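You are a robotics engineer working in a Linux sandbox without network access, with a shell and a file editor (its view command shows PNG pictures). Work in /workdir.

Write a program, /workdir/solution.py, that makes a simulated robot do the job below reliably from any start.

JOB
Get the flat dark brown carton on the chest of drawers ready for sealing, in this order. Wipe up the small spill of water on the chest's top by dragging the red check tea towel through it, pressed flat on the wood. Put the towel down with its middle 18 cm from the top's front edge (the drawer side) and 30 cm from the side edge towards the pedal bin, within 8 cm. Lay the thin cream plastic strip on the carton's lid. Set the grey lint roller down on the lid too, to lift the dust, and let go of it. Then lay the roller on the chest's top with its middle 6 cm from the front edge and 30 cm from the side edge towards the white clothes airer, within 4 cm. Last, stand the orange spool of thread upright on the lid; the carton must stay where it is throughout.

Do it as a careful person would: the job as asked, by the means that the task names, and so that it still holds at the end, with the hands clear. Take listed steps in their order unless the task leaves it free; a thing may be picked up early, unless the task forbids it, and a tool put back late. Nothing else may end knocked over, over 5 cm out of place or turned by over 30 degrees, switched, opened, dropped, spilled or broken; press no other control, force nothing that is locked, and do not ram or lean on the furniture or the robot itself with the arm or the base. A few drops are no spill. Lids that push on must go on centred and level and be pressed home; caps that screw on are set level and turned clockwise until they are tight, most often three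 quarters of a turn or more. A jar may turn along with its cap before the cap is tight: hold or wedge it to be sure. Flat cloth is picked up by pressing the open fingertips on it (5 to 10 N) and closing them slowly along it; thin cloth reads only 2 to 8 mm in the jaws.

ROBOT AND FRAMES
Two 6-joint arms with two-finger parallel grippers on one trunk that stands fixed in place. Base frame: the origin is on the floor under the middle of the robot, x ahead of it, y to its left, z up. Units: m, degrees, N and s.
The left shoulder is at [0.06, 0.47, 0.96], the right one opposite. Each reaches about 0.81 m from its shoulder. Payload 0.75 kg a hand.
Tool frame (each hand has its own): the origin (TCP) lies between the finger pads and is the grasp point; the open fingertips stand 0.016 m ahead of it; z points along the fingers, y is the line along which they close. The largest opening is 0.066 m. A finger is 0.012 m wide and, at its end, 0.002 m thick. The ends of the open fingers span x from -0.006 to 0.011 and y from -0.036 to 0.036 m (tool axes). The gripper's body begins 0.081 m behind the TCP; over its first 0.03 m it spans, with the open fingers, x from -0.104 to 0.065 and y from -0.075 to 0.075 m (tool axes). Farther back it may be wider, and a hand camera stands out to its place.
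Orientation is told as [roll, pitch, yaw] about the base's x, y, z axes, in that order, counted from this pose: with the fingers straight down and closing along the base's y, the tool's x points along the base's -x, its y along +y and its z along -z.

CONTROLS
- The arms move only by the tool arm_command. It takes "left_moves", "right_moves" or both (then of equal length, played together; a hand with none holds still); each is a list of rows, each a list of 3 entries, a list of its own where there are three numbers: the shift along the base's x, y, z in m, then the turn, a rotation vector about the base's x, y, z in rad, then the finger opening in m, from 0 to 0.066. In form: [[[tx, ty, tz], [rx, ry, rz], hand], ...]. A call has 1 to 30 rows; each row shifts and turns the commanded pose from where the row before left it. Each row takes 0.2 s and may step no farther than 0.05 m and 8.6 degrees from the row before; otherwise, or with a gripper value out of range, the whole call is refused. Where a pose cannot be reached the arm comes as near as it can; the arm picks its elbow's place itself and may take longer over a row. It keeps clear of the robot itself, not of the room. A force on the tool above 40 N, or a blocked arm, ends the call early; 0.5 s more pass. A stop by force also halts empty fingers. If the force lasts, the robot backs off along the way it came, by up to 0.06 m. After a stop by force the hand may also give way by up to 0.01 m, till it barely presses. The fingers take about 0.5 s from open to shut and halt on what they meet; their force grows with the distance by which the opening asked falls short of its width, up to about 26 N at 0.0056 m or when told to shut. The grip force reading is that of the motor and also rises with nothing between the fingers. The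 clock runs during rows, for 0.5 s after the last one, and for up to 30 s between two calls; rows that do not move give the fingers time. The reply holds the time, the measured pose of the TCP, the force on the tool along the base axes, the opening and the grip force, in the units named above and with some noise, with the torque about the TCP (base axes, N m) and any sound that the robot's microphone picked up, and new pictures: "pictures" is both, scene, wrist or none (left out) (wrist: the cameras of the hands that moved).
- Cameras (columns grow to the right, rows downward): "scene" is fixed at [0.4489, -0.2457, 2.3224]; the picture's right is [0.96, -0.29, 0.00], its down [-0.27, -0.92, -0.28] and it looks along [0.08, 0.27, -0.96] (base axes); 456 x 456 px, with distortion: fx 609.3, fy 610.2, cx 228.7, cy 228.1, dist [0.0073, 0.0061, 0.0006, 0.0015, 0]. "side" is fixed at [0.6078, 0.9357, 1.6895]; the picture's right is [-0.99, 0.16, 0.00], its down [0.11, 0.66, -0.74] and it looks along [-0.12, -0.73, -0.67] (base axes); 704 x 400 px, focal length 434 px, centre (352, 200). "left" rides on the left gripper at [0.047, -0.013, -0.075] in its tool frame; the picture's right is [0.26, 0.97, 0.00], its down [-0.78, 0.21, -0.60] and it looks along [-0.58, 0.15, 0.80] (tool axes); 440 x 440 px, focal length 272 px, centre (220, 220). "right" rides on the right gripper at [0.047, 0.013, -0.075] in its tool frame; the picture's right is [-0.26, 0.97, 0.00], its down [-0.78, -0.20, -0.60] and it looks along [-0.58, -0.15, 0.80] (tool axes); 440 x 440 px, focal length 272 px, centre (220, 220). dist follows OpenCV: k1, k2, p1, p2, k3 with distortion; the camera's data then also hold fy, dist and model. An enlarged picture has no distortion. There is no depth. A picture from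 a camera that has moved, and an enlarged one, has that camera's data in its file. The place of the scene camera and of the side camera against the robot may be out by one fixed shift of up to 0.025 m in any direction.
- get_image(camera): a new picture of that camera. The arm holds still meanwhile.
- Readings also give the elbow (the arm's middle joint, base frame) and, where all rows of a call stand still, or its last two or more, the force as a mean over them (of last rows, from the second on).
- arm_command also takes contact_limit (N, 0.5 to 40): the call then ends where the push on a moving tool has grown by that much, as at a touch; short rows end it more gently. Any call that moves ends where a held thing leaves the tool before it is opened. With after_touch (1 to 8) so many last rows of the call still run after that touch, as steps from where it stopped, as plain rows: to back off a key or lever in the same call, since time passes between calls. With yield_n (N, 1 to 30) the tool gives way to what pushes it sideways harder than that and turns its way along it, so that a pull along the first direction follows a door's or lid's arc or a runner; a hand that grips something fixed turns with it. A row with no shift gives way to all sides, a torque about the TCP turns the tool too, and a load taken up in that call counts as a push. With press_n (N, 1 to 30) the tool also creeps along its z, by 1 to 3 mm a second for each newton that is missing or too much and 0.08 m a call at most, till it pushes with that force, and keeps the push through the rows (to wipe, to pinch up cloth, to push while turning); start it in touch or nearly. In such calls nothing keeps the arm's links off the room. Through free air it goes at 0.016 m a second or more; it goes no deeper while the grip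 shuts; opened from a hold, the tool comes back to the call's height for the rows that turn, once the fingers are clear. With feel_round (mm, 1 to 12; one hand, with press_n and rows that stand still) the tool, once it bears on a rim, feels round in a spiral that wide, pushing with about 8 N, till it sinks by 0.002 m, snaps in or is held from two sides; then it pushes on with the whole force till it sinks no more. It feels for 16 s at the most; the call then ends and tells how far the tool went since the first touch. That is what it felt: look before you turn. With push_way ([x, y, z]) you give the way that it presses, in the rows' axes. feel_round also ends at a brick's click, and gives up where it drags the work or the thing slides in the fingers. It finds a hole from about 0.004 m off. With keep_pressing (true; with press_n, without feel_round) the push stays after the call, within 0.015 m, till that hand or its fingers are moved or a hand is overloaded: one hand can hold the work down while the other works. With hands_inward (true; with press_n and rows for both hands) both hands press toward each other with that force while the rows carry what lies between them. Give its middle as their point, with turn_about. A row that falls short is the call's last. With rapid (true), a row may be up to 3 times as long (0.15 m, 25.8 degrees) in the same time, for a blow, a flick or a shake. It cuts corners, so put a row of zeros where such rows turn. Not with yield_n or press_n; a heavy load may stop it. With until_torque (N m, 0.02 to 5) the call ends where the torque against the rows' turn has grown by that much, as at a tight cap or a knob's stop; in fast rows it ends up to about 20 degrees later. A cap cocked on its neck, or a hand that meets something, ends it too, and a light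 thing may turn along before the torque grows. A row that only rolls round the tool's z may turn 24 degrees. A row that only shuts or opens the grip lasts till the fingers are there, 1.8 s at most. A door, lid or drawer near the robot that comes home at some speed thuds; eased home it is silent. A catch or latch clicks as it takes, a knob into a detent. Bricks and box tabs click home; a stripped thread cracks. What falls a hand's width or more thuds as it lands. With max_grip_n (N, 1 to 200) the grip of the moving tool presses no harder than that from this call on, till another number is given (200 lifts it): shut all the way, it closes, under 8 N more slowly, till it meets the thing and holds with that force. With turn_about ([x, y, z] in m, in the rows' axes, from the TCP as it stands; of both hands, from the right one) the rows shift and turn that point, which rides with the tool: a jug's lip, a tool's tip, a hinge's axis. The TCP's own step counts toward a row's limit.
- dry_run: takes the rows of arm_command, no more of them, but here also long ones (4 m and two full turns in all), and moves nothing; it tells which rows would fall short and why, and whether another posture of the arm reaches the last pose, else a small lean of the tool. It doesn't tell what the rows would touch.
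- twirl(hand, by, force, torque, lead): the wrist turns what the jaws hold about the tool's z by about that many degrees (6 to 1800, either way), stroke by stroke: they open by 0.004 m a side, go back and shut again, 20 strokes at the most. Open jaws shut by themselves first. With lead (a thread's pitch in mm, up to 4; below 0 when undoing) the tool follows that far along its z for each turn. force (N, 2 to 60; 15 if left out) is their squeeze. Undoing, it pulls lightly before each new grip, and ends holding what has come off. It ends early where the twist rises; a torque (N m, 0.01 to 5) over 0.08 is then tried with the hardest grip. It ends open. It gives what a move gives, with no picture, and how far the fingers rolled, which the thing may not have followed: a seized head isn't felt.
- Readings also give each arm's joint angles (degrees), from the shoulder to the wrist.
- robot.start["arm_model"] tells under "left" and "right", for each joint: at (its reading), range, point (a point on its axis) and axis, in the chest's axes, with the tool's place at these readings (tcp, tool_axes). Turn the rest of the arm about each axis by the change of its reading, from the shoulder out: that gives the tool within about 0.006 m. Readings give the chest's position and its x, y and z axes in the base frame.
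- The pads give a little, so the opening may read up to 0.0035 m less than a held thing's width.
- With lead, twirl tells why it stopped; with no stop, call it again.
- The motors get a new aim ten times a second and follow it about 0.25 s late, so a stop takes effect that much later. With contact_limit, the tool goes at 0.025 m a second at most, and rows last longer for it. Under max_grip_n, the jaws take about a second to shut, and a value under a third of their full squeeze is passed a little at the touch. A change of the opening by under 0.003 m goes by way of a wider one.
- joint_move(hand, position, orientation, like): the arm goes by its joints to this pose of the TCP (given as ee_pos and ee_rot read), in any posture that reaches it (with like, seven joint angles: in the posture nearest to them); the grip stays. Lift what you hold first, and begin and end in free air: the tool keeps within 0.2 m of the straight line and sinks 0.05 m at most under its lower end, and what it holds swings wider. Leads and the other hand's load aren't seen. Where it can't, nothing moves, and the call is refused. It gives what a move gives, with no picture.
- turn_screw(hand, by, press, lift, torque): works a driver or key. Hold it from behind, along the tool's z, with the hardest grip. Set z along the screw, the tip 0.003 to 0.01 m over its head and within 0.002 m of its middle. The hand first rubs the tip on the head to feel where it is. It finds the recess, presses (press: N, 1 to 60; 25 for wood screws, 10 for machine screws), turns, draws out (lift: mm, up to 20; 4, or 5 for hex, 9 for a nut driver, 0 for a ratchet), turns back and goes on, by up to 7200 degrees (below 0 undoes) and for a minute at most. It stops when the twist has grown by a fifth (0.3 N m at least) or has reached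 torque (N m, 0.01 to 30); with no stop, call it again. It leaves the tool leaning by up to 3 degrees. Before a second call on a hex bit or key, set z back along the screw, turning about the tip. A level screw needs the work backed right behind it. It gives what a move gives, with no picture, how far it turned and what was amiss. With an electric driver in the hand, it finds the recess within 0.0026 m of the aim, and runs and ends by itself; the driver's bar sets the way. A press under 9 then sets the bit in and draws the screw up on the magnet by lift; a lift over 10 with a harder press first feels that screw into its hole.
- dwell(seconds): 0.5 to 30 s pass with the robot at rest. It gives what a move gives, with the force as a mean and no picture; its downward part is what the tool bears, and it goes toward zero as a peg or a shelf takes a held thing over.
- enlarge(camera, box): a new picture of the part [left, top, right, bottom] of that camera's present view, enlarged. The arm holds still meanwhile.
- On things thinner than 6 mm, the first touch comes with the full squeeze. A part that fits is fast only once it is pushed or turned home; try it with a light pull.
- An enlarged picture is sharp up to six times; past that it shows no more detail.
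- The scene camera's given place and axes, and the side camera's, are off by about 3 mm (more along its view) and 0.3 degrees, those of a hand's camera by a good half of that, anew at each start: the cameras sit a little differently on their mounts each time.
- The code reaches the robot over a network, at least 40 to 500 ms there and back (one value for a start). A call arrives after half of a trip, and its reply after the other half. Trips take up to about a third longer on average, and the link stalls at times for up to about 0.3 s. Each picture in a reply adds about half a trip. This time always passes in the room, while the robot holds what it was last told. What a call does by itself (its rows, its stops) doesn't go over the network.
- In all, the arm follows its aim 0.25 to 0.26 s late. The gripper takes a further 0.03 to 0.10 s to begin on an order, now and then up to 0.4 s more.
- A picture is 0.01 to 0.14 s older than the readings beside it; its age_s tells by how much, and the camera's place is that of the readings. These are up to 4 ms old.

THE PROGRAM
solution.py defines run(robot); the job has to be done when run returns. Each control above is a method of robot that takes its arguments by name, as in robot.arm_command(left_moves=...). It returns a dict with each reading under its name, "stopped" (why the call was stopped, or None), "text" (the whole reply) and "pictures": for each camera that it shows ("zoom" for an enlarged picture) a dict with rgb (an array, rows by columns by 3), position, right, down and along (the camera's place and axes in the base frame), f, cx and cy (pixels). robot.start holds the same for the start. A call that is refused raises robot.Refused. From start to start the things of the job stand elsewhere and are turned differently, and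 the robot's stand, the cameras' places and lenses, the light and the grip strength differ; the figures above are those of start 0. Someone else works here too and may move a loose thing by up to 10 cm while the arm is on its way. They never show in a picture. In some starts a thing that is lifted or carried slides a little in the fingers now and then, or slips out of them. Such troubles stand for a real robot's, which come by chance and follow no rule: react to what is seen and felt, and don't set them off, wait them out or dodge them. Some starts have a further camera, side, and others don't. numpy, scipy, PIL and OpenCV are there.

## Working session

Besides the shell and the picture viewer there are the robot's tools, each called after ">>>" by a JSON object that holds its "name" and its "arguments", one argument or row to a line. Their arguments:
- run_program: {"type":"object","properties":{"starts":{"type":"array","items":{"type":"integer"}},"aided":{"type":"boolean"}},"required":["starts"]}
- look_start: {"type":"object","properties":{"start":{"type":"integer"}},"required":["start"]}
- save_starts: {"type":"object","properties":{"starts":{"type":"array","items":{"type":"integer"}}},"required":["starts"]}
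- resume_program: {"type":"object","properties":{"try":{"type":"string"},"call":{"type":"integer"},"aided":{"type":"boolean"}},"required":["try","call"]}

Start 0 reads:
clock: 0.0
left_ee_pos: [0.2924, 0.2009, 1.1575]
left_ee_rot: [0.5, 0.4, 0.0]
left_wrist_force: [0.0, -0.3, 0.4]
left_ft_torque: [0.01, -0.01, -0.01]
left_finger_gap: 0.066
left_finger_force: 0.1
left_joint angles: [49.2, 3.0, 0.0, 67.3, 0.0, 110.3, 49.1]
left_elbow: [0.1106, 0.4139, 1.2546]
right_ee_pos: [0.2827, -0.0713, 1.1562]
right_ee_rot: [0.7, -0.4, 0.0]
right_wrist_force: [1.2, 3.7, 3.0]
right_ft_torque: [0.02, -0.05, -0.02]
right_finger_gap: 0.0658
right_finger_force: 0.0
right_joint angles: [60.8, 31.7, 0.0, 23.2, 0.0, 124.3, 60.8]
right_elbow: [0.1628, -0.2877, 1.1809]
chest position: [-0.0001, -0.0001, 0.96]
chest axes: [[1.0, 0.0, 0.0], [0.0, 1.0, 0.0], [0.0, 0.0, 1.0]]
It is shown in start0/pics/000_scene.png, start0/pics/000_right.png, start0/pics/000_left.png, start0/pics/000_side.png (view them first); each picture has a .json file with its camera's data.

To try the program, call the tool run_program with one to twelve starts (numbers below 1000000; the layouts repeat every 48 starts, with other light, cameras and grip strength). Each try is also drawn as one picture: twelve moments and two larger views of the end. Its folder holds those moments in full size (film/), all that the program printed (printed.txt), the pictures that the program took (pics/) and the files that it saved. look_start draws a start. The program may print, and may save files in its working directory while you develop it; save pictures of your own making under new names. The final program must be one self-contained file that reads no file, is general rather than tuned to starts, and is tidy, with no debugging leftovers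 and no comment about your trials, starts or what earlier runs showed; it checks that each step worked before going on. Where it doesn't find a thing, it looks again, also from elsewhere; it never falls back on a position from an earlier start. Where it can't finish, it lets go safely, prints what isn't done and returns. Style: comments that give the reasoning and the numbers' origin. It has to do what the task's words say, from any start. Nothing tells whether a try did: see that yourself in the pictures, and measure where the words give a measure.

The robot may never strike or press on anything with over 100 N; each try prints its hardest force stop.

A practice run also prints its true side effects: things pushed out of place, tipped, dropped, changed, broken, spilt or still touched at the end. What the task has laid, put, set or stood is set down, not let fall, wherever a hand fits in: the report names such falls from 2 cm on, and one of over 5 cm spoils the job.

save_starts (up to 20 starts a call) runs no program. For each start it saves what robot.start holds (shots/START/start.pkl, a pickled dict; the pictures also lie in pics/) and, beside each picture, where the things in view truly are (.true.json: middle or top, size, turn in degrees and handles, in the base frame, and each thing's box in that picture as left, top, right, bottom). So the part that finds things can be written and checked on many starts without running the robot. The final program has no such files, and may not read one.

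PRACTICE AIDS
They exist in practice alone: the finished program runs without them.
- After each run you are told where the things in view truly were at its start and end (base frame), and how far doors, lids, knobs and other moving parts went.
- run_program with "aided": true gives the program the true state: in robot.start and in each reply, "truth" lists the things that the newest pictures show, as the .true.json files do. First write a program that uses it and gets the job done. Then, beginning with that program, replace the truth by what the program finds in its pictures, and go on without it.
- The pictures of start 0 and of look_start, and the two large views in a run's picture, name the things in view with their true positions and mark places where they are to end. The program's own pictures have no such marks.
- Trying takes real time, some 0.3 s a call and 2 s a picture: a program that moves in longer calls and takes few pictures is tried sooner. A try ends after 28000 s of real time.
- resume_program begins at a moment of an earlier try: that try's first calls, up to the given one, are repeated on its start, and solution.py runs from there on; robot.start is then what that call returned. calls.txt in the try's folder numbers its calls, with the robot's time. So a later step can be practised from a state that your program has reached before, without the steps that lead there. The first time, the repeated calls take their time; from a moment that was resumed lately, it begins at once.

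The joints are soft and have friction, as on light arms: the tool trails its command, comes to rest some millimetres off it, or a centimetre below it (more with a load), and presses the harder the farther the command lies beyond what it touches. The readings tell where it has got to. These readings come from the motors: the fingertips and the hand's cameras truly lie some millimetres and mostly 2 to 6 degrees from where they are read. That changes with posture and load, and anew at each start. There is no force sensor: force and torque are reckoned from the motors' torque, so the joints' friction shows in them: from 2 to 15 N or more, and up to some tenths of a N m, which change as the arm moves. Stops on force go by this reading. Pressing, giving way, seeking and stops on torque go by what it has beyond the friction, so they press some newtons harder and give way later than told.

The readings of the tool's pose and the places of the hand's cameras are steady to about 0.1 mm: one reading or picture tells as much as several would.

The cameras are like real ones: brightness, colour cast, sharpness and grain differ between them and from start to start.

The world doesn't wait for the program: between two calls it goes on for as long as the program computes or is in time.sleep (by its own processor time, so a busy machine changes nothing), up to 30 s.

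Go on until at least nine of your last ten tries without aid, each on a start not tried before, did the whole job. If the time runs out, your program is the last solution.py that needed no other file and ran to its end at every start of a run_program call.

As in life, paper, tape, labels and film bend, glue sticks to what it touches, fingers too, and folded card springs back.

```bash
cd /workdir; ls -laR . | head -50; cat start0/pics/*.json; nproc; free -g; python3 -V; pip list 2>/dev/null
```

```text
.:
total 16
drwxr-xr-x  4 agent agent 4096 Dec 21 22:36 .
drwxr-xr-x 22 root  root  4096 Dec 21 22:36 ..
drwxr-xr-x  2 agent agent 4096 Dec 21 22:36 pics
drwxr-xr-x  3 agent agent 4096 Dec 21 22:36 start0

./pics:
total 8
drwxr-xr-x 2 agent agent 4096 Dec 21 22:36 .
drwxr-xr-x 4 agent agent 4096 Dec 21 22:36 ..

./start0:
total 12
drwxr-xr-x 3 agent agent 4096 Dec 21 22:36 .
drwxr-xr-x 4 agent agent 4096 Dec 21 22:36 ..
drwxr-xr-x 2 agent agent 4096 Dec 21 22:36 pics

./start0/pics:
total 1148
drwxr-xr-x 2 agent agent   4096 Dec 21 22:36 .
drwxr-xr-x 3 agent agent   4096 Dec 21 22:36 ..
-rw-r--r-- 1 agent agent    197 Jan  1  1970 000_left.json
-rw-r--r-- 1 agent agent 256079 Jan  1  1970 000_left.png
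-rw-r--r-- 1 agent agent    199 Jan  1  1970 000_right.json
-rw-r--r-- 1 agent agent 247034 Jan  1  1970 000_right.png
-rw-r--r-- 1 agent agent    276 Jan  1  1970 000_scene.json
-rw-r--r-- 1 agent agent 263820 Jan  1  1970 000_scene.png
-rw-r--r-- 1 agent agent    197 Jan  1  1970 000_side.json
-rw-r--r-- 1 agent agent 375083 Jan  1  1970 000_side.png
{"position": [0.2458, 0.1875, 1.2335], "right": [-0.2549, 0.9669, 0.0099], "down": [0.7793, 0.1994, 0.5942], "along": [0.5725, 0.1592, -0.8043], "f": 271.6, "cx": 220.0, "cy": 220.0, "age_s": 0.05}{"position": [0.2353, -0.0604, 1.2332], "right": [0.2563, 0.9665, 0.0135], "down": [0.771, -0.2128, 0.6003], "along": [0.5831, -0.1435, -0.7997], "f": 271.6, "cx": 220.0, "cy": 220.0, "age_s": 0.044}{"position": [0.4489, -0.2457, 2.3224], "right": [0.9585, -0.2851, 0.0], "down": [-0.2738, -0.9203, -0.2794], "along": [0.0797, 0.2678, -0.9602], "f": 609.3, "cx": 228.7, "cy": 228.1, "fy": 610.2, "dist": [0.0073, 0.0061, 0.0006, 0.0015, 0], "model": "radial", "age_s": 0.049}{"position": [0.6078, 0.9357, 1.6895], "right": [-0.9876, 0.1568, 0.0], "down": [0.1053, 0.6632, -0.741], "along": [-0.1162, -0.7318, -0.6715], "f": 433.6, "cx": 352.0, "cy": 200.0, "age_s": 0.053}2
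               total        used        free      shared  buff/cache   available
Mem:               3           0           3           0           0           3
Swap:              0           0           0
Python 3.13.15
```

View /workdir/start0/pics/000_scene.png

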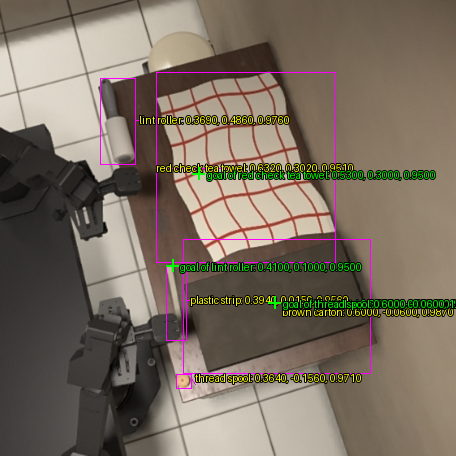

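View /workdir/start0/pics/000_right.png

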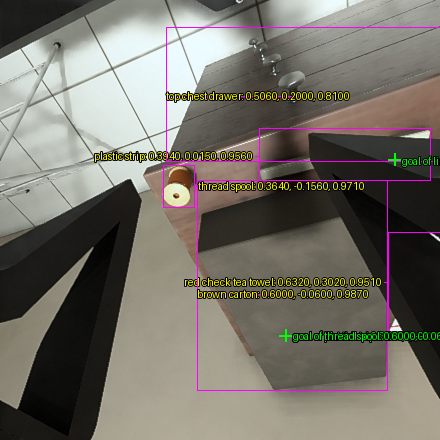

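View /workdir/start0/pics/000_left.png

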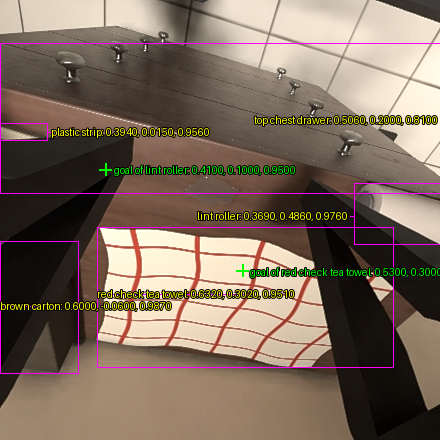

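View /workdir/start0/pics/000_side.png

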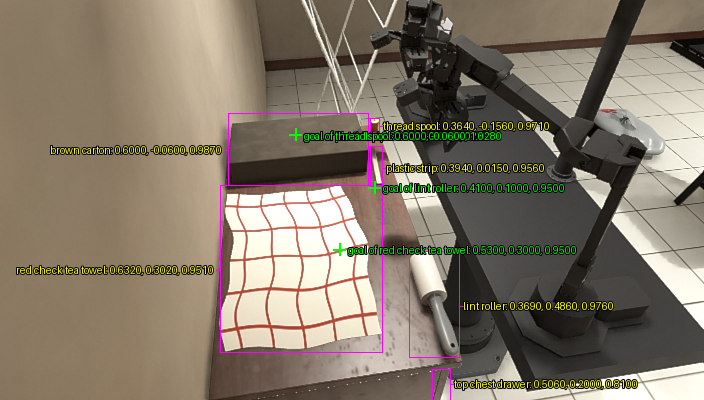

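>>> {"name": "save_starts", "arguments": {
  "starts": [0,1,2,3,4,5,6,7,8,9,10,11,12,13,14,15,16,17,18,19]
}}

```text
shots/0: start.pkl, pics/000_scene.true.json, pics/000_right.true.json, pics/000_left.true.json, pics/000_side.true.json
shots/1: start.pkl, pics/000_scene.true.json, pics/000_right.true.json, pics/000_left.true.json, pics/000_side.true.json
shots/2: start.pkl, pics/000_scene.true.json, pics/000_right.true.json, pics/000_left.true.json, pics/000_side.true.json
shots/3: start.pkl, pics/000_scene.true.json, pics/000_right.true.json, pics/000_left.true.json, pics/000_side.true.json
shots/4: start.pkl, pics/000_scene.true.json, pics/000_right.true.json, pics/000_left.true.json, pics/000_side.true.json
shots/5: start.pkl, pics/000_scene.true.json, pics/000_right.true.json, pics/000_left.true.json, pics/000_side.true.json
shots/6: start.pkl, pics/000_scene.true.json, pics/000_right.true.json, pics/000_left.true.json, pics/000_side.true.json
shots/7: start.pkl, pics/000_scene.true.json, pics/000_right.true.json, pics/000_left.true.json, pics/000_side.true.json
shots/8: start.pkl, pics/000_scene.true.json, pics/000_right.true.json, pics/000_left.true.json, pics/000_side.true.json
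shots/9: start.pkl, pics/000_scene.true.json, pics/000_right.true.json, pics/000_left.true.json, pics/000_side.true.json
shots/10: start.pkl, pics/000_scene.true.json, pics/000_right.true.json, pics/000_left.true.json, pics/000_side.true.json
shots/11: start.pkl, pics/000_scene.true.json, pics/000_right.true.json, pics/000_left.true.json, pics/000_side.true.json
shots/12: start.pkl, pics/000_scene.true.json, pics/000_right.true.json, pics/000_left.true.json, pics/000_side.true.json
shots/13: start.pkl, pics/000_scene.true.json, pics/000_right.true.json, pics/000_left.true.json, pics/000_side.true.json
shots/14: start.pkl, pics/000_scene.true.json, pics/000_right.true.json, pics/000_left.true.json, pics/000_side.true.json
shots/15: start.pkl, pics/000_scene.true.json, pics/000_right.true.json, pics/000_left.true.json, pics/000_side.true.json
shots/16: start.pkl, pics/000_scene.true.json, pics/000_right.true.json, pics/000_left.true.json, pics/000_side.true.json
shots/17: start.pkl, pics/000_scene.true.json, pics/000_right.true.json, pics/000_left.true.json, pics/000_side.true.json
shots/18: start.pkl, pics/000_scene.true.json, pics/000_right.true.json, pics/000_left.true.json, pics/000_side.true.json
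shots/19: start.pkl, pics/000_scene.true.json, pics/000_right.true.json, pics/000_left.true.json, pics/000_side.true.json
```

```bash
cd /workdir; ls -R shots/0; cat shots/0/pics/*.true.json; python3 -c "
import pickle
d=pickle.load(open('shots/0/start.pkl','rb'))
for k,v in d.items():
    if k=='pictures':
        for c,p in v.items(): print(c,{a:(b.shape if hasattr(b,'shape') and a=='rgb' else b) for a,b in p.items()})
    else: print(k,':',v)
"; python3 -c "
import numpy,scipy,cv2,PIL;print(numpy.__version__,scipy.__version__,cv2.__version__,PIL.__version__)"; python3 -c "import matplotlib"; python3 -c "import sklearn"; python3 -c "import torch"; which gcc
```

```text
shots/0:
pics
start.pkl

shots/0/pics:
000_left.json
000_left.png
000_left.true.json
000_right.json
000_right.png
000_right.true.json
000_scene.json
000_scene.png
000_scene.true.json
000_side.json
000_side.png
000_side.true.json
{"time_s": 0.0, "things": [{"name": "red check tea towel", "centre": [0.632, 0.302, 0.951], "corners": [[0.482, 0.523, 0.951], [0.502, 0.079, 0.951], [0.794, 0.069, 0.951], [0.774, 0.513, 0.951]], "top_z": 0.953, "box": [97, 227, 393, 367]}, {"name": "chest of drawers top", "top": [0.573, 0.2, 0.95], "size": [0.788, 0.438], "yaw": -90.0}, {"name": "plastic strip", "centre": [0.394, 0.015, 0.956], "size": [0.17, 0.014, 0.012], "yaw": 86.0, "tilt": 0, "foot_top_z": [0.95, 0.962], "box": [0, 123, 47, 140]}, {"name": "brown carton", "centre": [0.6, -0.06, 0.987], "size": [0.36, 0.19, 0.075], "yaw": 180.0, "tilt": 0, "foot_top_z": [0.95, 1.025], "box": [0, 241, 78, 373]}, {"name": "lint roller", "centre": [0.369, 0.486, 0.976], "size": [0.217, 0.051, 0.051], "yaw": -91.0, "tilt": 0, "foot_top_z": [0.95, 1.001], "handles": [[0.37, 0.542, 0.976]], "box": [354, 183, 440, 244]}, {"name":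 "thread spool", "centre": [0.364, -0.156, 0.971], "size": [0.028, 0.028, 0.043], "yaw": -64.0, "tilt": 0, "foot_top_z": [0.95, 0.993]}, {"name": "top chest drawer", "centre": [0.506, 0.2, 0.81], "handles": [[0.336, 0.401, 0.831], [0.336, -0.001, 0.831]], "moves": "slides", "axis": [-1.0, 0.0, 0.0], "now": 0.0, "shut_open": [0.0, 0.343], "box": [0, 43, 440, 193]}]}{"time_s": 0.0, "things": [{"name": "red check tea towel", "centre": [0.632, 0.302, 0.951], "corners": [[0.482, 0.523, 0.951], [0.502, 0.079, 0.951], [0.794, 0.069, 0.951], [0.774, 0.513, 0.951]], "top_z": 0.953, "box": [388, 232, 440, 336]}, {"name": "chest of drawers top", "top": [0.573, 0.2, 0.95], "size": [0.788, 0.438], "yaw": -90.0}, {"name": "plastic strip", "centre": [0.394, 0.015, 0.956], "size": [0.17, 0.014, 0.012], "yaw": 86.0, "tilt": 0, "foot_top_z": [0.95, 0.962], "box": [259, 128, 430, 180]}, {"name": "brown carton", "centre": [0.6, -0.06, 0.987], "size": [0.36, 0.19, 0.075], "yaw": 180.0, "tilt": 0, "foot_top_z": [0.95, 1.025], "box": [197, 180, 387, 390]}, {"name": "lint roller", "centre": [0.369, 0.486, 0.976], "size": [0.217, 0.051, 0.051], "yaw": -91.0, "tilt": 0, "foot_top_z": [0.95, 1.001], "handles": [[0.37, 0.542, 0.976]]}, {"name": "thread spool", "centre": [0.364, -0.156, 0.971], "size": [0.028, 0.028, 0.043], "yaw": -64.0, "tilt": 0, "foot_top_z": [0.95, 0.993], "box": [163, 165, 194, 207]}, {"name": "top chest drawer", "centre": [0.506, 0.2, 0.81], "handles": [[0.336, 0.401, 0.831], [0.336, -0.001, 0.831]], "moves": "slides", "axis": [-1.0, 0.0, 0.0], "now": 0.0, "shut_open": [0.0, 0.343], "box": [166, 27, 440, 161]}]}{"time_s": 0.0, "things": [{"name": "red check tea towel", "centre": [0.632, 0.302, 0.951], "corners": [[0.482, 0.523, 0.951], [0.502, 0.079, 0.951], [0.794, 0.069, 0.951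], [0.774, 0.513, 0.951]], "top_z": 0.953, "box": [156, 72, 335, 262]}, {"name": "chest of drawers top", "top": [0.573, 0.2, 0.95], "size": [0.788, 0.438], "yaw": -90.0}, {"name": "plastic strip", "centre": [0.394, 0.015, 0.956], "size": [0.17, 0.014, 0.012], "yaw": 86.0, "tilt": 0, "foot_top_z": [0.95, 0.962], "box": [166, 266, 186, 340]}, {"name": "brown carton", "centre": [0.6, -0.06, 0.987], "size": [0.36, 0.19, 0.075], "yaw": 180.0, "tilt": 0, "foot_top_z": [0.95, 1.025], "box": [183, 239, 370, 373]}, {"name": "lint roller", "centre": [0.369, 0.486, 0.976], "size": [0.217, 0.051, 0.051], "yaw": -91.0, "tilt": 0, "foot_top_z": [0.95, 1.001], "handles": [[0.37, 0.542, 0.976]], "box": [100, 78, 135, 164]}, {"name": "thread spool", "centre": [0.364, -0.156, 0.971], "size": [0.028, 0.028, 0.043], "yaw": -64.0, "tilt": 0, "foot_top_z": [0.95, 0.993], "box": [176, 374, 191, 388]}, {"name": "top chest drawer", "centre": [0.506, 0.2, 0.81], "handles": [[0.336, 0.401, 0.831], [0.336, -0.001, 0.831]], "moves": "slides", "axis": [-1.0, 0.0, 0.0], "now": 0.0, "shut_open": [0.0, 0.343]}]}{"time_s": 0.0, "things": [{"name": "red check tea towel", "centre": [0.632, 0.302, 0.951], "corners": [[0.482, 0.523, 0.951], [0.502, 0.079, 0.951], [0.794, 0.069, 0.951], [0.774, 0.513, 0.951]], "top_z": 0.953, "box": [220, 185, 382, 352]}, {"name": "chest of drawers top", "top": [0.573, 0.2, 0.95], "size": [0.788, 0.438], "yaw": -90.0}, {"name": "plastic strip", "centre": [0.394, 0.015, 0.956], "size": [0.17, 0.014, 0.012], "yaw": 86.0, "tilt": 0, "foot_top_z": [0.95, 0.962], "box": [370, 146, 382, 186]}, {"name": "brown carton", "centre": [0.6, -0.06, 0.987], "size": [0.36, 0.19, 0.075], "yaw": 180.0, "tilt": 0, "foot_top_z": [0.95, 1.025], "box": [228, 113, 368, 185]}, {"name": "lint roller",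 "centre": [0.369, 0.486, 0.976], "size": [0.217, 0.051, 0.051], "yaw": -91.0, "tilt": 0, "foot_top_z": [0.95, 1.001], "handles": [[0.37, 0.542, 0.976]], "box": [409, 251, 459, 357]}, {"name": "thread spool", "centre": [0.364, -0.156, 0.971], "size": [0.028, 0.028, 0.043], "yaw": -64.0, "tilt": 0, "foot_top_z": [0.95, 0.993], "box": [370, 118, 379, 134]}, {"name": "top chest drawer", "centre": [0.506, 0.2, 0.81], "handles": [[0.336, 0.401, 0.831], [0.336, -0.001, 0.831]], "moves": "slides", "axis": [-1.0, 0.0, 0.0], "now": 0.0, "shut_open": [0.0, 0.343], "box": [432, 369, 450, 400]}]}stopped : None
text : clock: 0.0
left_ee_pos: [0.2924, 0.2009, 1.1575]
left_ee_rot: [0.5, 0.4, 0.0]
left_wrist_force: [0.0, -0.3, 0.4]
left_ft_torque: [0.01, -0.01, -0.01]
left_finger_gap: 0.066
left_finger_force: 0.1
left_joint angles: [49.2, 3.0, 0.0, 67.3, 0.0, 110.3, 49.1]
left_elbow: [0.1106, 0.4139, 1.2546]
right_ee_pos: [0.2827, -0.0713, 1.1562]
right_ee_rot: [0.7, -0.4, 0.0]
right_wrist_force: [1.2, 3.7, 3.0]
right_ft_torque: [0.02, -0.05, -0.02]
right_finger_gap: 0.0658
right_finger_force: 0.0
right_joint angles: [60.8, 31.7, 0.0, 23.2, 0.0, 124.3, 60.8]
right_elbow: [0.1628, -0.2877, 1.1809]
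chest position: [-0.0001, -0.0001, 0.96]
chest axes: [[1.0, 0.0, 0.0], [0.0, 1.0, 0.0], [0.0, 0.0, 1.0]]
clock : 0.0
left_ee_pos : [0.2924, 0.2009, 1.1575]
left_ee_rot : [0.5, 0.4, 0.0]
left_wrist_force : [0.0, -0.3, 0.4]
left_ft_torque : [0.01, -0.01, -0.01]
left_finger_gap : 0.066
left_finger_force : 0.1
left_joint angles : [49.2, 3.0, 0.0, 67.3, 0.0, 110.3, 49.1]
left_elbow : [0.1106, 0.4139, 1.2546]
right_ee_pos : [0.2827, -0.0713, 1.1562]
right_ee_rot : [0.7, -0.4, 0.0]
right_wrist_force : [1.2, 3.7, 3.0]
right_ft_torque : [0.02, -0.05, -0.02]
right_finger_gap : 0.0658
right_finger_force : 0.0
right_joint angles : [60.8, 31.7, 0.0, 23.2, 0.0, 124.3, 60.8]
right_elbow : [0.1628, -0.2877, 1.1809]
chest position : [-0.0001, -0.0001, 0.96]
chest axes : [[1.0, 0.0, 0.0], [0.0, 1.0, 0.0], [0.0, 0.0, 1.0]]
scene {'position': array([ 0.4489, -0.2457,  2.3224]), 'right': array([ 0.9585, -0.2851,  0.    ]), 'down': array([-0.2738, -0.9203, -0.2794]), 'along': array([ 0.0797,  0.2678, -0.9602]), 'f': 609.3, 'cx': 228.7, 'cy': 228.1, 'fy': 610.2, 'dist': array([0.0073, 0.0061, 0.0006, 0.0015, 0.    ]), 'model': 'radial', 'age_s': 0.049, 'rgb': (456, 456, 3)}
right {'position': array([ 0.2353, -0.0604,  1.2332]), 'right': array([0.2563, 0.9665, 0.0135]), 'down': array([ 0.771 , -0.2128,  0.6003]), 'along': array([ 0.5831, -0.1435, -0.7997]), 'f': 271.6, 'cx': 220.0, 'cy': 220.0, 'age_s': 0.044, 'rgb': (440, 440, 3)}
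left {'position': array([0.2458, 0.1875, 1.2335]), 'right': array([-0.2549,  0.9669,  0.0099]), 'down': array([0.7793, 0.1994, 0.5942]), 'along': array([ 0.5725,  0.1592, -0.8043]), 'f': 271.6, 'cx': 220.0, 'cy': 220.0, 'age_s': 0.05, 'rgb': (440, 440, 3)}
side {'position': array([0.6078, 0.9357, 1.6895]), 'right': array([-0.9876,  0.1568,  0.    ]), 'down': array([ 0.1053,  0.6632, -0.741 ]), 'along': array([-0.1162, -0.7318, -0.6715]), 'f': 433.6, 'cx': 352.0, 'cy': 200.0, 'age_s': 0.053, 'rgb': (400, 704, 3)}
arm_model : {'left': {'at': [49.21, 3.04, 0.0, 67.32, -0.01, 110.3, 49.14], 'range': [[-175.0, 175.0], [-104.0, 70.0], [0.0, 0.0], [2.0, 178.0], [-175.0, 175.0], [-105.0, 126.0], [-175.0, 175.0]], 'point': [[0.06, 0.47, -0.048], [0.06, 0.47, 0.0], [0.06, 0.47, 0.0], [0.1092, 0.4129, 0.2964], [0.2323, 0.2703, 0.3637], [0.2938, 0.199, 0.3973], [0.293, 0.1999, 0.2926]], 'axis': [[0.0, 0.0, -1.0], [0.7572, 0.6532, 0.0], [0.0, 0.0, 0.0], [0.7572, 0.6532, 0.0], [-0.6152, 0.7131, -0.3362], [0.7571, 0.6533, 0.0002], [0.0073, -0.0087, 0.9999]], 'slides': [False, False, False, False, False, False, False], 'tcp': [0.2924, 0.2008, 0.1976], 'tool_axes': [[-1.0, 0.0004, 0.0066], [0.0005, 1.0, 0.0087], [-0.0066, 0.0087, -0.9999]]}, 'right': {'at': [60.81, 31.73, 0.0, 23.24, 0.02, 124.28, 60.76], 'range': [[-175.0, 175.0], [-104.0, 70.0], [0.0, 0.0], [2.0, 178.0], [-175.0, 175.0], [-105.0, 126.0], [-175.0, 175.0]], 'point': [[0.06, -0.47, -0.0481], [0.06, -0.47, 0.0], [0.06, -0.47, 0.0], [0.1616, -0.288, 0.2238], [0.2415, -0.1451, 0.3387], [0.2814, -0.0736, 0.3961], [0.2821, -0.0724, 0.2913]], 'axis': [[0.0, 0.0, 1.0], [-0.873, 0.4877, 0.0], [0.0, 0.0, 0.0], [-0.873, 0.4877, 0.0], [0.3993, 0.7148, 0.5741], [-0.8731, 0.4875, 0.0003], [0.0061, 0.0116, -0.9999]], 'slides': [False,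 False, False, False, False, False, False], 'tcp': [0.2827, -0.0713, 0.1963], 'tool_axes': [[-1.0, -0.0002, -0.0069], [-0.0003, 0.9999, 0.0116], [0.0069, 0.0116, -0.9999]]}}
2.3.5 1.16.1 4.12.0 12.3.0Traceback (most recent call last):
  File "<string>", line 1, in <module>
    import matplotlib
ModuleNotFoundError: No module named 'matplotlib'
Traceback (most recent call last):
  File "<string>", line 1, in <module>
    import sklearn
ModuleNotFoundError: No module named 'sklearn'
Traceback (most recent call last):
  File "<string>", line 1, in <module>
    import torch
ModuleNotFoundError: No module named 'torch'
which: no gcc in (/usr/local/sbin:/usr/local/bin:/usr/sbin:/usr/bin:/sbin:/bin)
```

>>> {"name": "save_starts", "arguments": {
  "starts": [20,21,22,23,24,25,26,27,28,29,30,31,32,33,34,35]
}}

```text
shots/20: start.pkl, pics/000_scene.true.json, pics/000_right.true.json, pics/000_left.true.json, pics/000_side.true.json
shots/21: start.pkl, pics/000_scene.true.json, pics/000_right.true.json, pics/000_left.true.json, pics/000_side.true.json
shots/22: start.pkl, pics/000_scene.true.json, pics/000_right.true.json, pics/000_left.true.json, pics/000_side.true.json
shots/23: start.pkl, pics/000_scene.true.json, pics/000_right.true.json, pics/000_left.true.json, pics/000_side.true.json
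shots/24: start.pkl, pics/000_scene.true.json, pics/000_right.true.json, pics/000_left.true.json, pics/000_side.true.json
shots/25: start.pkl, pics/000_scene.true.json, pics/000_right.true.json, pics/000_left.true.json, pics/000_side.true.json
shots/26: start.pkl, pics/000_scene.true.json, pics/000_right.true.json, pics/000_left.true.json, pics/000_side.true.json
shots/27: start.pkl, pics/000_scene.true.json, pics/000_right.true.json, pics/000_left.true.json, pics/000_side.true.json
shots/28: start.pkl, pics/000_scene.true.json, pics/000_right.true.json, pics/000_left.true.json, pics/000_side.true.json
shots/29: start.pkl, pics/000_scene.true.json, pics/000_right.true.json, pics/000_left.true.json, pics/000_side.true.json
shots/30: start.pkl, pics/000_scene.true.json, pics/000_right.true.json, pics/000_left.true.json, pics/000_side.true.json
shots/31: start.pkl, pics/000_scene.true.json, pics/000_right.true.json, pics/000_left.true.json, pics/000_side.true.json
shots/32: start.pkl, pics/000_scene.true.json, pics/000_right.true.json, pics/000_left.true.json, pics/000_side.true.json
shots/33: start.pkl, pics/000_scene.true.json, pics/000_right.true.json, pics/000_left.true.json, pics/000_side.true.json
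shots/34: start.pkl, pics/000_scene.true.json, pics/000_right.true.json, pics/000_left.true.json, pics/000_side.true.json
shots/35: start.pkl, pics/000_scene.true.json, pics/000_right.true.json, pics/000_left.true.json, pics/000_side.true.json
```

```bash
cd /workdir; mkdir -p dev v; cat > dev/common.py <<'E'
import pickle, json, glob, os, numpy as np, cv2
from PIL import Image
def load(s):
    d=pickle.load(open(f'/workdir/shots/{s}/start.pkl','rb'))
    T={}
    for f in glob.glob(f'/workdir/shots/{s}/pics/*.true.json'):
        for t in json.load(open(f))['things']: T[t['name']]=t
    return d,T
def starts(): return sorted(int(x) for x in os.listdir('/workdir/shots'))
def sheet(ims,cols,path,labels=None):
    h=max(i.shape[0] for i in ims); w=max(i.shape[1] for i in ims)
    rows=(len(ims)+cols-1)//cols
    S=np.zeros((rows*h,cols*w,3),np.uint8)
    for k,i in enumerate(ims):
        if i.ndim==2: i=np.dstack([i]*3)
        i=np.ascontiguousarray(i).astype(np.uint8).copy()
        if labels: cv2.putText(i,str(labels[k]),(4,16),0,0.55,(0,255,255),2)
        S[k//cols*h:k//cols*h+i.shape[0],k%cols*w:k%cols*w+i.shape[1]]=i
    Image.fromarray(S).save(path)
E
cd dev; python3 -c "
from common import *
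for s in starts():
    d,T=load(s)
    print(s,list(d['pictures']), d['pictures']['scene']['rgb'].shape, d['pictures']['scene']['position'], d['left_ee_pos'],d['right_ee_pos'])
    for n,t in T.items():
        print('    ',n,t.get('centre',t.get('top')),t.get('size'),t.get('yaw'),t.get('tilt'),t.get('corners',''),t.get('handles','') if 'roller' in n else '')
" | head -170
python3 -c "
from common import *
sheet([load(s)[0]['pictures']['scene']['rgb'] for s in range(12)],4,'../v/a.png',range(12))
sheet([load(s)[0]['pictures']['scene']['rgb'] for s in range(12,24)],4,'../v/b.png',range(12,24))
"
```

```text
0 ['scene', 'right', 'left', 'side'] (456, 456, 3) [ 0.4489 -0.2457  2.3224] [0.2924, 0.2009, 1.1575] [0.2827, -0.0713, 1.1562]
     red check tea towel [0.632, 0.302, 0.951] None None None [[0.482, 0.523, 0.951], [0.502, 0.079, 0.951], [0.794, 0.069, 0.951], [0.774, 0.513, 0.951]] 
     chest of drawers top [0.573, 0.2, 0.95] [0.788, 0.438] -90.0 None  
     plastic strip [0.394, 0.015, 0.956] [0.17, 0.014, 0.012] 86.0 0  
     brown carton [0.6, -0.06, 0.987] [0.36, 0.19, 0.075] 180.0 0  
     lint roller [0.369, 0.486, 0.976] [0.217, 0.051, 0.051] -91.0 0  [[0.37, 0.542, 0.976]]
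     thread spool [0.364, -0.156, 0.971] [0.028, 0.028, 0.043] -64.0 0  
     top chest drawer [0.506, 0.2, 0.81] None None None  
1 ['scene', 'right', 'left', 'side'] (456, 456, 3) [0.659  0.1713 2.0416] [0.2778, 0.087, 1.158] [0.2622, -0.1232, 1.1581]
     red check tea towel [0.632, 0.202, 0.951] None None None [[0.482, 0.423, 0.951], [0.502, -0.021, 0.951], [0.794, -0.031, 0.951], [0.774, 0.413, 0.951]] 
     chest of drawers top [0.573, 0.1, 0.95] [0.788, 0.438] -90.0 None  
     plastic strip [0.375, -0.163, 0.956] [0.17, 0.014, 0.012] 79.0 0  
     brown carton [0.6, -0.16, 0.987] [0.36, 0.19, 0.075] 180.0 0  
     lint roller [0.428, 0.349, 0.976] [0.217, 0.051, 0.051] -91.0 0  [[0.429, 0.405, 0.976]]
     thread spool [0.436, -0.285, 0.971] [0.028, 0.028, 0.043] 14.0 0  
     top chest drawer [0.506, 0.1, 0.81] None None None  
2 ['scene', 'right', 'left', 'side'] (456, 456, 3) [ 0.5958 -0.1607  2.0181] [0.2766, 0.0895, 1.1574] [0.262, -0.1236, 1.1587]
     red check tea towel [0.632, 0.202, 0.951] None None None [[0.481, 0.423, 0.951], [0.502, -0.021, 0.951], [0.794, -0.03, 0.951], [0.773, 0.414, 0.951]] 
     chest of drawers top [0.573, 0.1, 0.95] [0.788, 0.438] -90.0 None  
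     plastic strip [0.375, -0.14, 0.956] [0.17, 0.014, 0.012] 90.0 0  
     brown carton [0.601, -0.141, 0.987] [0.36, 0.19, 0.075] -4.0 0  
     lint roller [0.427, 0.368, 0.976] [0.217, 0.051, 0.051] -88.0 0  [[0.425, 0.425, 0.976]]
     thread spool [0.37, -0.262, 0.971] [0.028, 0.028, 0.043] 1.0 0  
     top chest drawer [0.506, 0.1, 0.81] None None None  
3 ['scene', 'right', 'left', 'side'] (456, 456, 3) [0.4715 0.2417 2.1428] [0.3003, 0.4701, 1.1578] [0.3053, -0.3736, 1.1594]
     red check tea towel [0.582, -0.148, 0.951] None None None [[0.431, 0.073, 0.951], [0.452, -0.371, 0.951], [0.744, -0.38, 0.951], [0.724, 0.064, 0.951]] 
     chest of drawers top [0.523, -0.25, 0.95] [0.788, 0.438] -90.0 None  
     plastic strip [0.325, -0.49, 0.956] [0.17, 0.014, 0.012] 90.0 0  
     brown carton [0.55, -0.51, 0.987] [0.36, 0.19, 0.075] -180.0 0  
     lint roller [0.352, 0.024, 0.976] [0.217, 0.051, 0.051] -81.0 0  [[0.343, 0.08, 0.976]]
     thread spool [0.327, -0.633, 0.971] [0.028, 0.028, 0.043] 23.0 0  
     top chest drawer [0.456, -0.25, 0.81] None None None  
4 ['scene', 'right', 'left', 'side'] (456, 456, 3) [0.5823 0.207  2.0983] [0.2936, 0.1996, 1.1834] [0.3003, -0.4703, 1.1584]
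     red check tea towel [0.582, 0.252, 0.951] None None None [[0.432, 0.473, 0.951], [0.452, 0.029, 0.951], [0.744, 0.019, 0.951], [0.724, 0.463, 0.951]] 
     chest of drawers top [0.523, 0.15, 0.95] [0.788, 0.438] -90.0 None  
     plastic strip [0.318, -0.063, 0.956] [0.17, 0.014, 0.012] -99.0 0  
     brown carton [0.55, -0.11, 0.987] [0.36, 0.19, 0.075] 180.0 0  
     lint roller [0.342, 0.403, 0.976] [0.217, 0.051, 0.051] -84.0 0  [[0.336, 0.459, 0.976]]
     thread spool [0.316, -0.214, 0.971] [0.028, 0.028, 0.043] 131.0 0  
     top chest drawer [0.456, 0.15, 0.81] None None None  
5 ['scene', 'right', 'left', 'side'] (456, 456, 3) [ 0.1718 -0.1678  2.0803] [0.3161, 0.274, 1.1584] [0.3004, -0.4705, 1.1588]
     red check tea towel [0.582, 0.352, 0.951] None None None [[0.432, 0.573, 0.951], [0.452, 0.129, 0.951], [0.744, 0.119, 0.951], [0.724, 0.563, 0.951]] 
     chest of drawers top [0.523, 0.25, 0.95] [0.788, 0.438] -90.0 None  
     plastic strip [0.321, 0.074, 0.956] [0.17, 0.014, 0.012] 97.0 0  
     brown carton [0.55, -0.01, 0.987] [0.36, 0.19, 0.075] 180.0 0  
     lint roller [0.343, 0.569, 0.976] [0.217, 0.051, 0.051] 97.0 0  [[0.35, 0.513, 0.976]]
     thread spool [0.33, -0.128, 0.971] [0.028, 0.028, 0.043] 80.0 0  
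     top chest drawer [0.456, 0.25, 0.81] None None None  
6 ['scene', 'right', 'left', 'side'] (456, 456, 3) [ 0.6919 -0.1162  2.0395] [0.3016, 0.1875, 1.1578] [0.2672, -0.1134, 1.1577]
     red check tea towel [0.732, 0.252, 0.951] None None None [[0.582, 0.473, 0.951], [0.602, 0.029, 0.951], [0.894, 0.019, 0.951], [0.874, 0.463, 0.951]] 
     chest of drawers top [0.673, 0.15, 0.95] [0.788, 0.438] -90.0 None  
     plastic strip [0.475, -0.09, 0.956] [0.17, 0.014, 0.012] 90.0 0  
     brown carton [0.7, -0.11, 0.987] [0.36, 0.19, 0.075] 180.0 0  
     lint roller [0.486, 0.364, 0.976] [0.217, 0.051, 0.051] 101.0 0  [[0.497, 0.309, 0.976]]
     thread spool [0.49, -0.22, 0.971] [0.028, 0.028, 0.043] 90.0 0  
7 ['scene', 'right', 'left', 'side'] (456, 456, 3) [0.6107 0.2863 2.0371] [0.2771, 0.0859, 1.1572] [0.3057, -0.1792, 1.1586]
     red check tea towel [0.682, 0.152, 0.951] None None None [[0.532, 0.373, 0.951], [0.552, -0.071, 0.951], [0.844, -0.081, 0.951], [0.824, 0.363, 0.951]] 
     chest of drawers top [0.623, 0.05, 0.95] [0.788, 0.438] -90.0 None  
     plastic strip [0.411, -0.15, 0.956] [0.17, 0.014, 0.012] -85.0 0  
     brown carton [0.65, -0.21, 0.987] [0.36, 0.19, 0.075] 180.0 0  
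     lint roller [0.434, 0.271, 0.976] [0.217, 0.051, 0.051] 100.0 0  [[0.444, 0.215, 0.976]]
     thread spool [0.431, -0.269, 0.971] [0.028, 0.028, 0.043] -102.0 0  
     top chest drawer [0.556, 0.05, 0.81] None None None  
8 ['scene', 'right', 'left', 'side'] (456, 456, 3) [0.6388 0.3748 2.0101] [0.2613, 0.1269, 1.1584] [0.2756, -0.0918, 1.158]
     red check tea towel [0.632, 0.202, 0.951] None None None [[0.482, 0.423, 0.951], [0.502, -0.021, 0.951], [0.794, -0.031, 0.951], [0.774, 0.413, 0.951]] 
     chest of drawers top [0.573, 0.1, 0.95] [0.788, 0.438] -90.0 None  
     plastic strip [0.388, -0.095, 0.956] [0.17, 0.014, 0.012] -86.0 0  
     brown carton [0.6, -0.16, 0.987] [0.36, 0.19, 0.075] 180.0 0  
     lint roller [0.427, 0.386, 0.976] [0.217, 0.051, 0.051] -89.0 0  [[0.426, 0.442, 0.976]]
     thread spool [0.367, -0.269, 0.971] [0.028, 0.028, 0.043] -154.0 0  
     top chest drawer [0.506, 0.1, 0.81] None None None  
9 ['scene', 'right', 'left', 'side'] (456, 456, 3) [0.4795 0.0129 2.1369] [0.2984, 0.1927, 1.1584] [0.3009, -0.4703, 1.1582]
     red check tea towel [0.632, 0.302, 0.951] None None None [[0.482, 0.523, 0.951], [0.502, 0.079, 0.951], [0.794, 0.069, 0.951], [0.774, 0.513, 0.951]] 
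     chest of drawers top [0.573, 0.2, 0.95] [0.788, 0.438] -90.0 None  
     plastic strip [0.372, -0.095, 0.956] [0.17, 0.014, 0.012] -90.0 0  
     brown carton [0.6, -0.06, 0.987] [0.36, 0.19, 0.075] 180.0 0  
     lint roller [0.411, 0.39, 0.976] [0.217, 0.051, 0.051] -102.0 0  [[0.423, 0.445, 0.976]]
     thread spool [0.508, -0.183, 0.971] [0.028, 0.028, 0.043] -91.0 0  
     top chest drawer [0.506, 0.2, 0.81] None None None  
10 ['scene', 'right', 'left', 'side'] (456, 456, 3) [0.4911 0.3981 2.1897] [0.2928, 0.2989, 1.159] [0.3006, -0.4695, 1.1585]
     red check tea towel [0.682, 0.452, 0.951] None None None [[0.532, 0.673, 0.951], [0.552, 0.229, 0.951], [0.844, 0.219, 0.951], [0.824, 0.663, 0.951]] 
     chest of drawers top [0.623, 0.35, 0.95] [0.788, 0.438] -90.0 None  
     plastic strip [0.417, 0.139, 0.956] [0.17, 0.014, 0.012] 94.0 0  
     brown carton [0.65, 0.09, 0.987] [0.36, 0.19, 0.075] 180.0 0  
     lint roller [0.433, 0.652, 0.976] [0.217, 0.051, 0.051] 89.0 0  [[0.432, 0.596, 0.976]]
     thread spool [0.428, -0.009, 0.971] [0.028, 0.028, 0.043] -57.0 0  
     top chest drawer [0.556, 0.35, 0.81] None None None  
11 ['scene', 'right', 'left', 'side'] (456, 456, 3) [0.4896 0.2513 2.0448] [0.2785, 0.084, 1.1576] [0.2539, -0.14, 1.158]
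     red check tea towel [0.682, 0.152, 0.951] None None None [[0.532, 0.373, 0.951], [0.552, -0.071, 0.951], [0.844, -0.081, 0.951], [0.824, 0.363, 0.951]] 
     chest of drawers top [0.623, 0.05, 0.95] [0.788, 0.438] -90.0 None  
     plastic strip [0.42, -0.09, 0.956] [0.17, 0.014, 0.012] -79.0 0  
     brown carton [0.649, -0.223, 0.987] [0.36, 0.19, 0.075] 176.0 0  
     lint roller [0.447, 0.23, 0.976] [0.217, 0.051, 0.051] -94.0 0  [[0.451, 0.286, 0.976]]
     thread spool [0.426, -0.331, 0.971] [0.028, 0.028, 0.043] 37.0 0  
12 ['scene', 'right', 'left', 'side'] (456, 456, 3) [0.6106 0.431  2.0098] [0.2662, 0.1154, 1.1575] [0.2798, -0.0776, 1.1572]
     red check tea towel [0.632, 0.252, 0.951] None None None [[0.482, 0.473, 0.951], [0.502, 0.029, 0.951], [0.794, 0.019, 0.951], [0.774, 0.463, 0.951]] 
     chest of drawers top [0.573, 0.15, 0.95] [0.788, 0.438] -90.0 None  
     plastic strip [0.373, -0.061, 0.956] [0.17, 0.014, 0.012] 95.0 0  
     brown carton [0.582, -0.144, 0.987] [0.36, 0.19, 0.075] 0.0 0  
     lint roller [0.42, 0.375, 0.976] [0.217, 0.051, 0.051] 96.0 0  [[0.425, 0.319, 0.976]]
     thread spool [0.363, -0.211, 0.971] [0.028, 0.028, 0.043] -49.0 0  
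     top chest drawer [0.506, 0.15, 0.81] None None None  
13 ['scene', 'right', 'left', 'side'] (456, 456, 3) [ 0.3611 -0.4191  2.1596] [0.2998, 0.4701, 1.1581] [0.2757, -0.4045, 1.185]
     red check tea towel [0.632, -0.198, 0.951] None None None [[0.482, 0.023, 0.951], [0.502, -0.421, 0.951], [0.794, -0.43, 0.951], [0.774, 0.014, 0.951]] 
     chest of drawers top [0.573, -0.3, 0.95] [0.788, 0.438] -90.0 None  
     plastic strip [0.357, -0.571, 0.956] [0.17, 0.014, 0.012] -88.0 0  
     brown carton [0.6, -0.56, 0.987] [0.36, 0.19, 0.075] -180.0 0  
     lint roller [0.427, 0.015, 0.976] [0.217, 0.051, 0.051] -95.0 0  [[0.432, 0.071, 0.976]]
     thread spool [0.42, -0.687, 0.971] [0.028, 0.028, 0.043] 103.0 0  
14 ['scene', 'right', 'left', 'side'] (456, 456, 3) [ 0.6887 -0.0415  2.0398] [0.305, 0.1812, 1.1575] [0.269, -0.1084, 1.1581]
     red check tea towel [0.682, 0.252, 0.951] None None None [[0.532, 0.473, 0.951], [0.552, 0.029, 0.951], [0.844, 0.019, 0.951], [0.824, 0.463, 0.951]] 
     chest of drawers top [0.623, 0.15, 0.95] [0.788, 0.438] -90.0 None  
     plastic strip [0.409, -0.045, 0.956] [0.17, 0.014, 0.012] 91.0 0  
     brown carton [0.65, -0.11, 0.987] [0.36, 0.19, 0.075] 180.0 0  
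     lint roller [0.472, 0.374, 0.976] [0.217, 0.051, 0.051] 86.0 0  [[0.468, 0.318, 0.976]]
     thread spool [0.43, -0.209, 0.971] [0.028, 0.028, 0.043] -124.0 0  
     top chest drawer [0.556, 0.15, 0.81] None None None  
15 ['scene', 'right', 'left', 'side'] (456, 456, 3) [ 0.6455 -0.0673  2.1215] [0.3105, 0.2803, 1.1587] [0.3004, -0.4703, 1.1583]
     red check tea towel [0.632, 0.302, 0.951] None None None [[0.482, 0.523, 0.951], [0.502, 0.079, 0.951], [0.794, 0.069, 0.951], [0.774, 0.513, 0.951]] 
     chest of drawers top [0.573, 0.2, 0.95] [0.788, 0.438] -90.0 None  
     plastic strip [0.373, 0.01, 0.956] [0.17, 0.014, 0.012] 72.0 0  
     brown carton [0.6, -0.06, 0.987] [0.36, 0.19, 0.075] 180.0 0  
     lint roller [0.387, 0.498, 0.976] [0.217, 0.051, 0.051] 89.0 0  [[0.386, 0.442, 0.976]]
     thread spool [0.366, -0.151, 0.971] [0.028, 0.028, 0.043] -127.0 0  
     top chest drawer [0.506, 0.2, 0.81] None None None  
16 ['scene', 'right', 'left', 'side'] (456, 456, 3) [0.7036 0.0251 2.0593] [0.2727, 0.1015, 1.1579] [0.2606, -0.1278, 1.1578]
     red check tea towel [0.682, 0.152, 0.951] None None None [[0.531, 0.373, 0.951], [0.552, -0.071, 0.951], [0.844, -0.08, 0.951], [0.823, 0.364, 0.951]] 
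     chest of drawers top [0.623, 0.05, 0.95] [0.788, 0.438] -90.0 None  
     plastic strip [0.425, -0.19, 0.956] [0.17, 0.014, 0.012] 90.0 0  
     brown carton [0.65, -0.21, 0.987] [0.36, 0.19, 0.075] -180.0 0  
     lint roller [0.453, 0.278, 0.976] [0.217, 0.051, 0.051] 93.0 0  [[0.456, 0.222, 0.976]]
     thread spool [0.42, -0.306, 0.971] [0.028, 0.028, 0.043] -71.0 0  
     top chest drawer [0.556, 0.05, 0.81] None None None  
17 ['scene', 'right', 'left', 'side'] (456, 456, 3) [ 0.5292 -0.059   2.047 ] [0.264, 0.1199, 1.1582] [0.2793, -0.0795, 1.1581]
     red check tea towel [0.682, 0.252, 0.951] None None None [[0.532, 0.473, 0.951], [0.552, 0.029, 0.951], [0.844, 0.019, 0.951], [0.824, 0.463, 0.951]] 
     chest of drawers top [0.623, 0.15, 0.95] [0.788, 0.438] -90.0 None  
     plastic strip [0.439, -0.06, 0.956] [0.17, 0.014, 0.012] -93.0 0  
     brown carton [0.65, -0.11, 0.987] [0.36, 0.19, 0.075] 180.0 0  
     lint roller [0.45, 0.382, 0.976] [0.217, 0.051, 0.051] 112.0 0  [[0.471, 0.33, 0.976]]
     thread spool [0.439, -0.195, 0.971] [0.028, 0.028, 0.043] -79.0 0  
18 ['scene', 'right', 'left', 'side'] (456, 456, 3) [ 0.6574 -0.1289  2.0213] [0.2745, 0.0948, 1.1572] [0.2631, -0.1224, 1.1579]
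     red check tea towel [0.632, 0.202, 0.951] None None None [[0.481, 0.423, 0.951], [0.502, -0.021, 0.951], [0.794, -0.03, 0.951], [0.773, 0.414, 0.951]] 
     chest of drawers top [0.573, 0.1, 0.95] [0.788, 0.438] -90.0 None  
     plastic strip [0.375, -0.14, 0.956] [0.17, 0.014, 0.012] 90.0 0  
     brown carton [0.601, -0.202, 0.987] [0.36, 0.19, 0.075] 7.0 0  
     lint roller [0.386, 0.413, 0.976] [0.217, 0.051, 0.051] 80.0 0  [[0.376, 0.358, 0.976]]
     thread spool [0.373, -0.256, 0.971] [0.028, 0.028, 0.043] -90.0 0  
     top chest drawer [0.506, 0.1, 0.81] None None None  
19 ['scene', 'right', 'left', 'side'] (456, 456, 3) [0.3824 0.0656 2.13  ] [0.2753, 0.2235, 1.1592] [0.3007, -0.4702, 1.1589]
     red check tea towel [0.632, 0.302, 0.951] None None None [[0.482, 0.523, 0.951], [0.502, 0.079, 0.951], [0.794, 0.069, 0.951], [0.774, 0.513, 0.951]] 
     chest of drawers top [0.573, 0.2, 0.95] [0.788, 0.438] -90.0 None  
     plastic strip [0.375, -0.04, 0.956] [0.17, 0.014, 0.012] 90.0 0  
     brown carton [0.591, -0.041, 0.987] [0.36, 0.19, 0.075] -177.0 0  
     lint roller [0.388, 0.442, 0.976] [0.217, 0.051, 0.051] -90.0 0  [[0.388, 0.498, 0.976]]
     thread spool [0.365, -0.175, 0.971] [0.028, 0.028, 0.043] -95.0 0  
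     top chest drawer [0.506, 0.2, 0.81] None None None  
20 ['scene', 'right', 'left', 'side'] (456, 456, 3) [ 0.4438 -0.3268  2.0704] [0.31, 0.2815, 1.1584] [0.3006, -0.4699, 1.158]
     red check tea towel [0.582, 0.352, 0.951] None None None [[0.432, 0.573, 0.951], [0.452, 0.129, 0.951], [0.744, 0.119, 0.951], [0.724, 0.563, 0.951]] 
     chest of drawers top [0.523, 0.25, 0.95] [0.788, 0.438] -90.0 None  
     plastic strip [0.325, 0.01, 0.956] [0.17, 0.014, 0.012] 90.0 0  
     brown carton [0.55, -0.01, 0.987] [0.36, 0.19, 0.075] 180.0 0  
     lint roller [0.357, 0.446, 0.976] [0.217, 0.051, 0.051] -89.0 0  [[0.357, 0.502, 0.976]]
     thread spool [0.318, -0.117, 0.971] [0.028, 0.028, 0.043] -119.0 0  
     top chest drawer [0.456, 0.25, 0.81] None None None  
21 ['scene', 'right', 'left', 'side'] (456, 456, 3) [0.6824 0.0697 2.0706] [0.2636, 0.1224, 1.1581] [0.2757, -0.0921, 1.1573]
     red check tea towel [0.682, 0.252, 0.951] None None None [[0.532, 0.473, 0.951], [0.552, 0.029, 0.951], [0.844, 0.019, 0.951], [0.824, 0.463, 0.951]] 
     chest of drawers top [0.623, 0.15, 0.95] [0.788, 0.438] -90.0 None  
     plastic strip [0.425, -0.09, 0.956] [0.17, 0.014, 0.012] 90.0 0  
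     brown carton [0.65, -0.11, 0.987] [0.36, 0.19, 0.075] 180.0 0  
     lint roller [0.464, 0.47, 0.976] [0.217, 0.051, 0.051] 99.0 0  [[0.473, 0.414, 0.976]]Traceback (most recent call last):
  File "<string>", line 7, in <module>
    print('    ',n,t.get('centre',t.get('top')),t.get('size'),t.get('yaw'),t.get('tilt'),t.get('corners',''),t.get('handles','') if 'roller' in n else '')
    ~~~~~^^^^^^^^^^^^^^^^^^^^^^^^^^^^^^^^^^^^^^^^^^^^^^^^^^^^^^^^^^^^^^^^^^^^^^^^^^^^^^^^^^^^^^^^^^^^^^^^^^^^^^^^^^^^^^^^^^^^^^^^^^^^^^^^^^^^^^^^^^^^^^^^^
BrokenPipeError: [Errno 32] Broken pipe
```

```bash
cd /workdir; ls . v dev shots
```

```text
.:
dev
pics
shots
start0
v

dev:
common.py

shots:
0
1
10
11
12
13
14
15
16
17
18
19
2
20
21
22
23
24
25
26
27
28
29
3
30
31
32
33
34
35
4
5
6
7
8
9

v:
a.png
b.png
```

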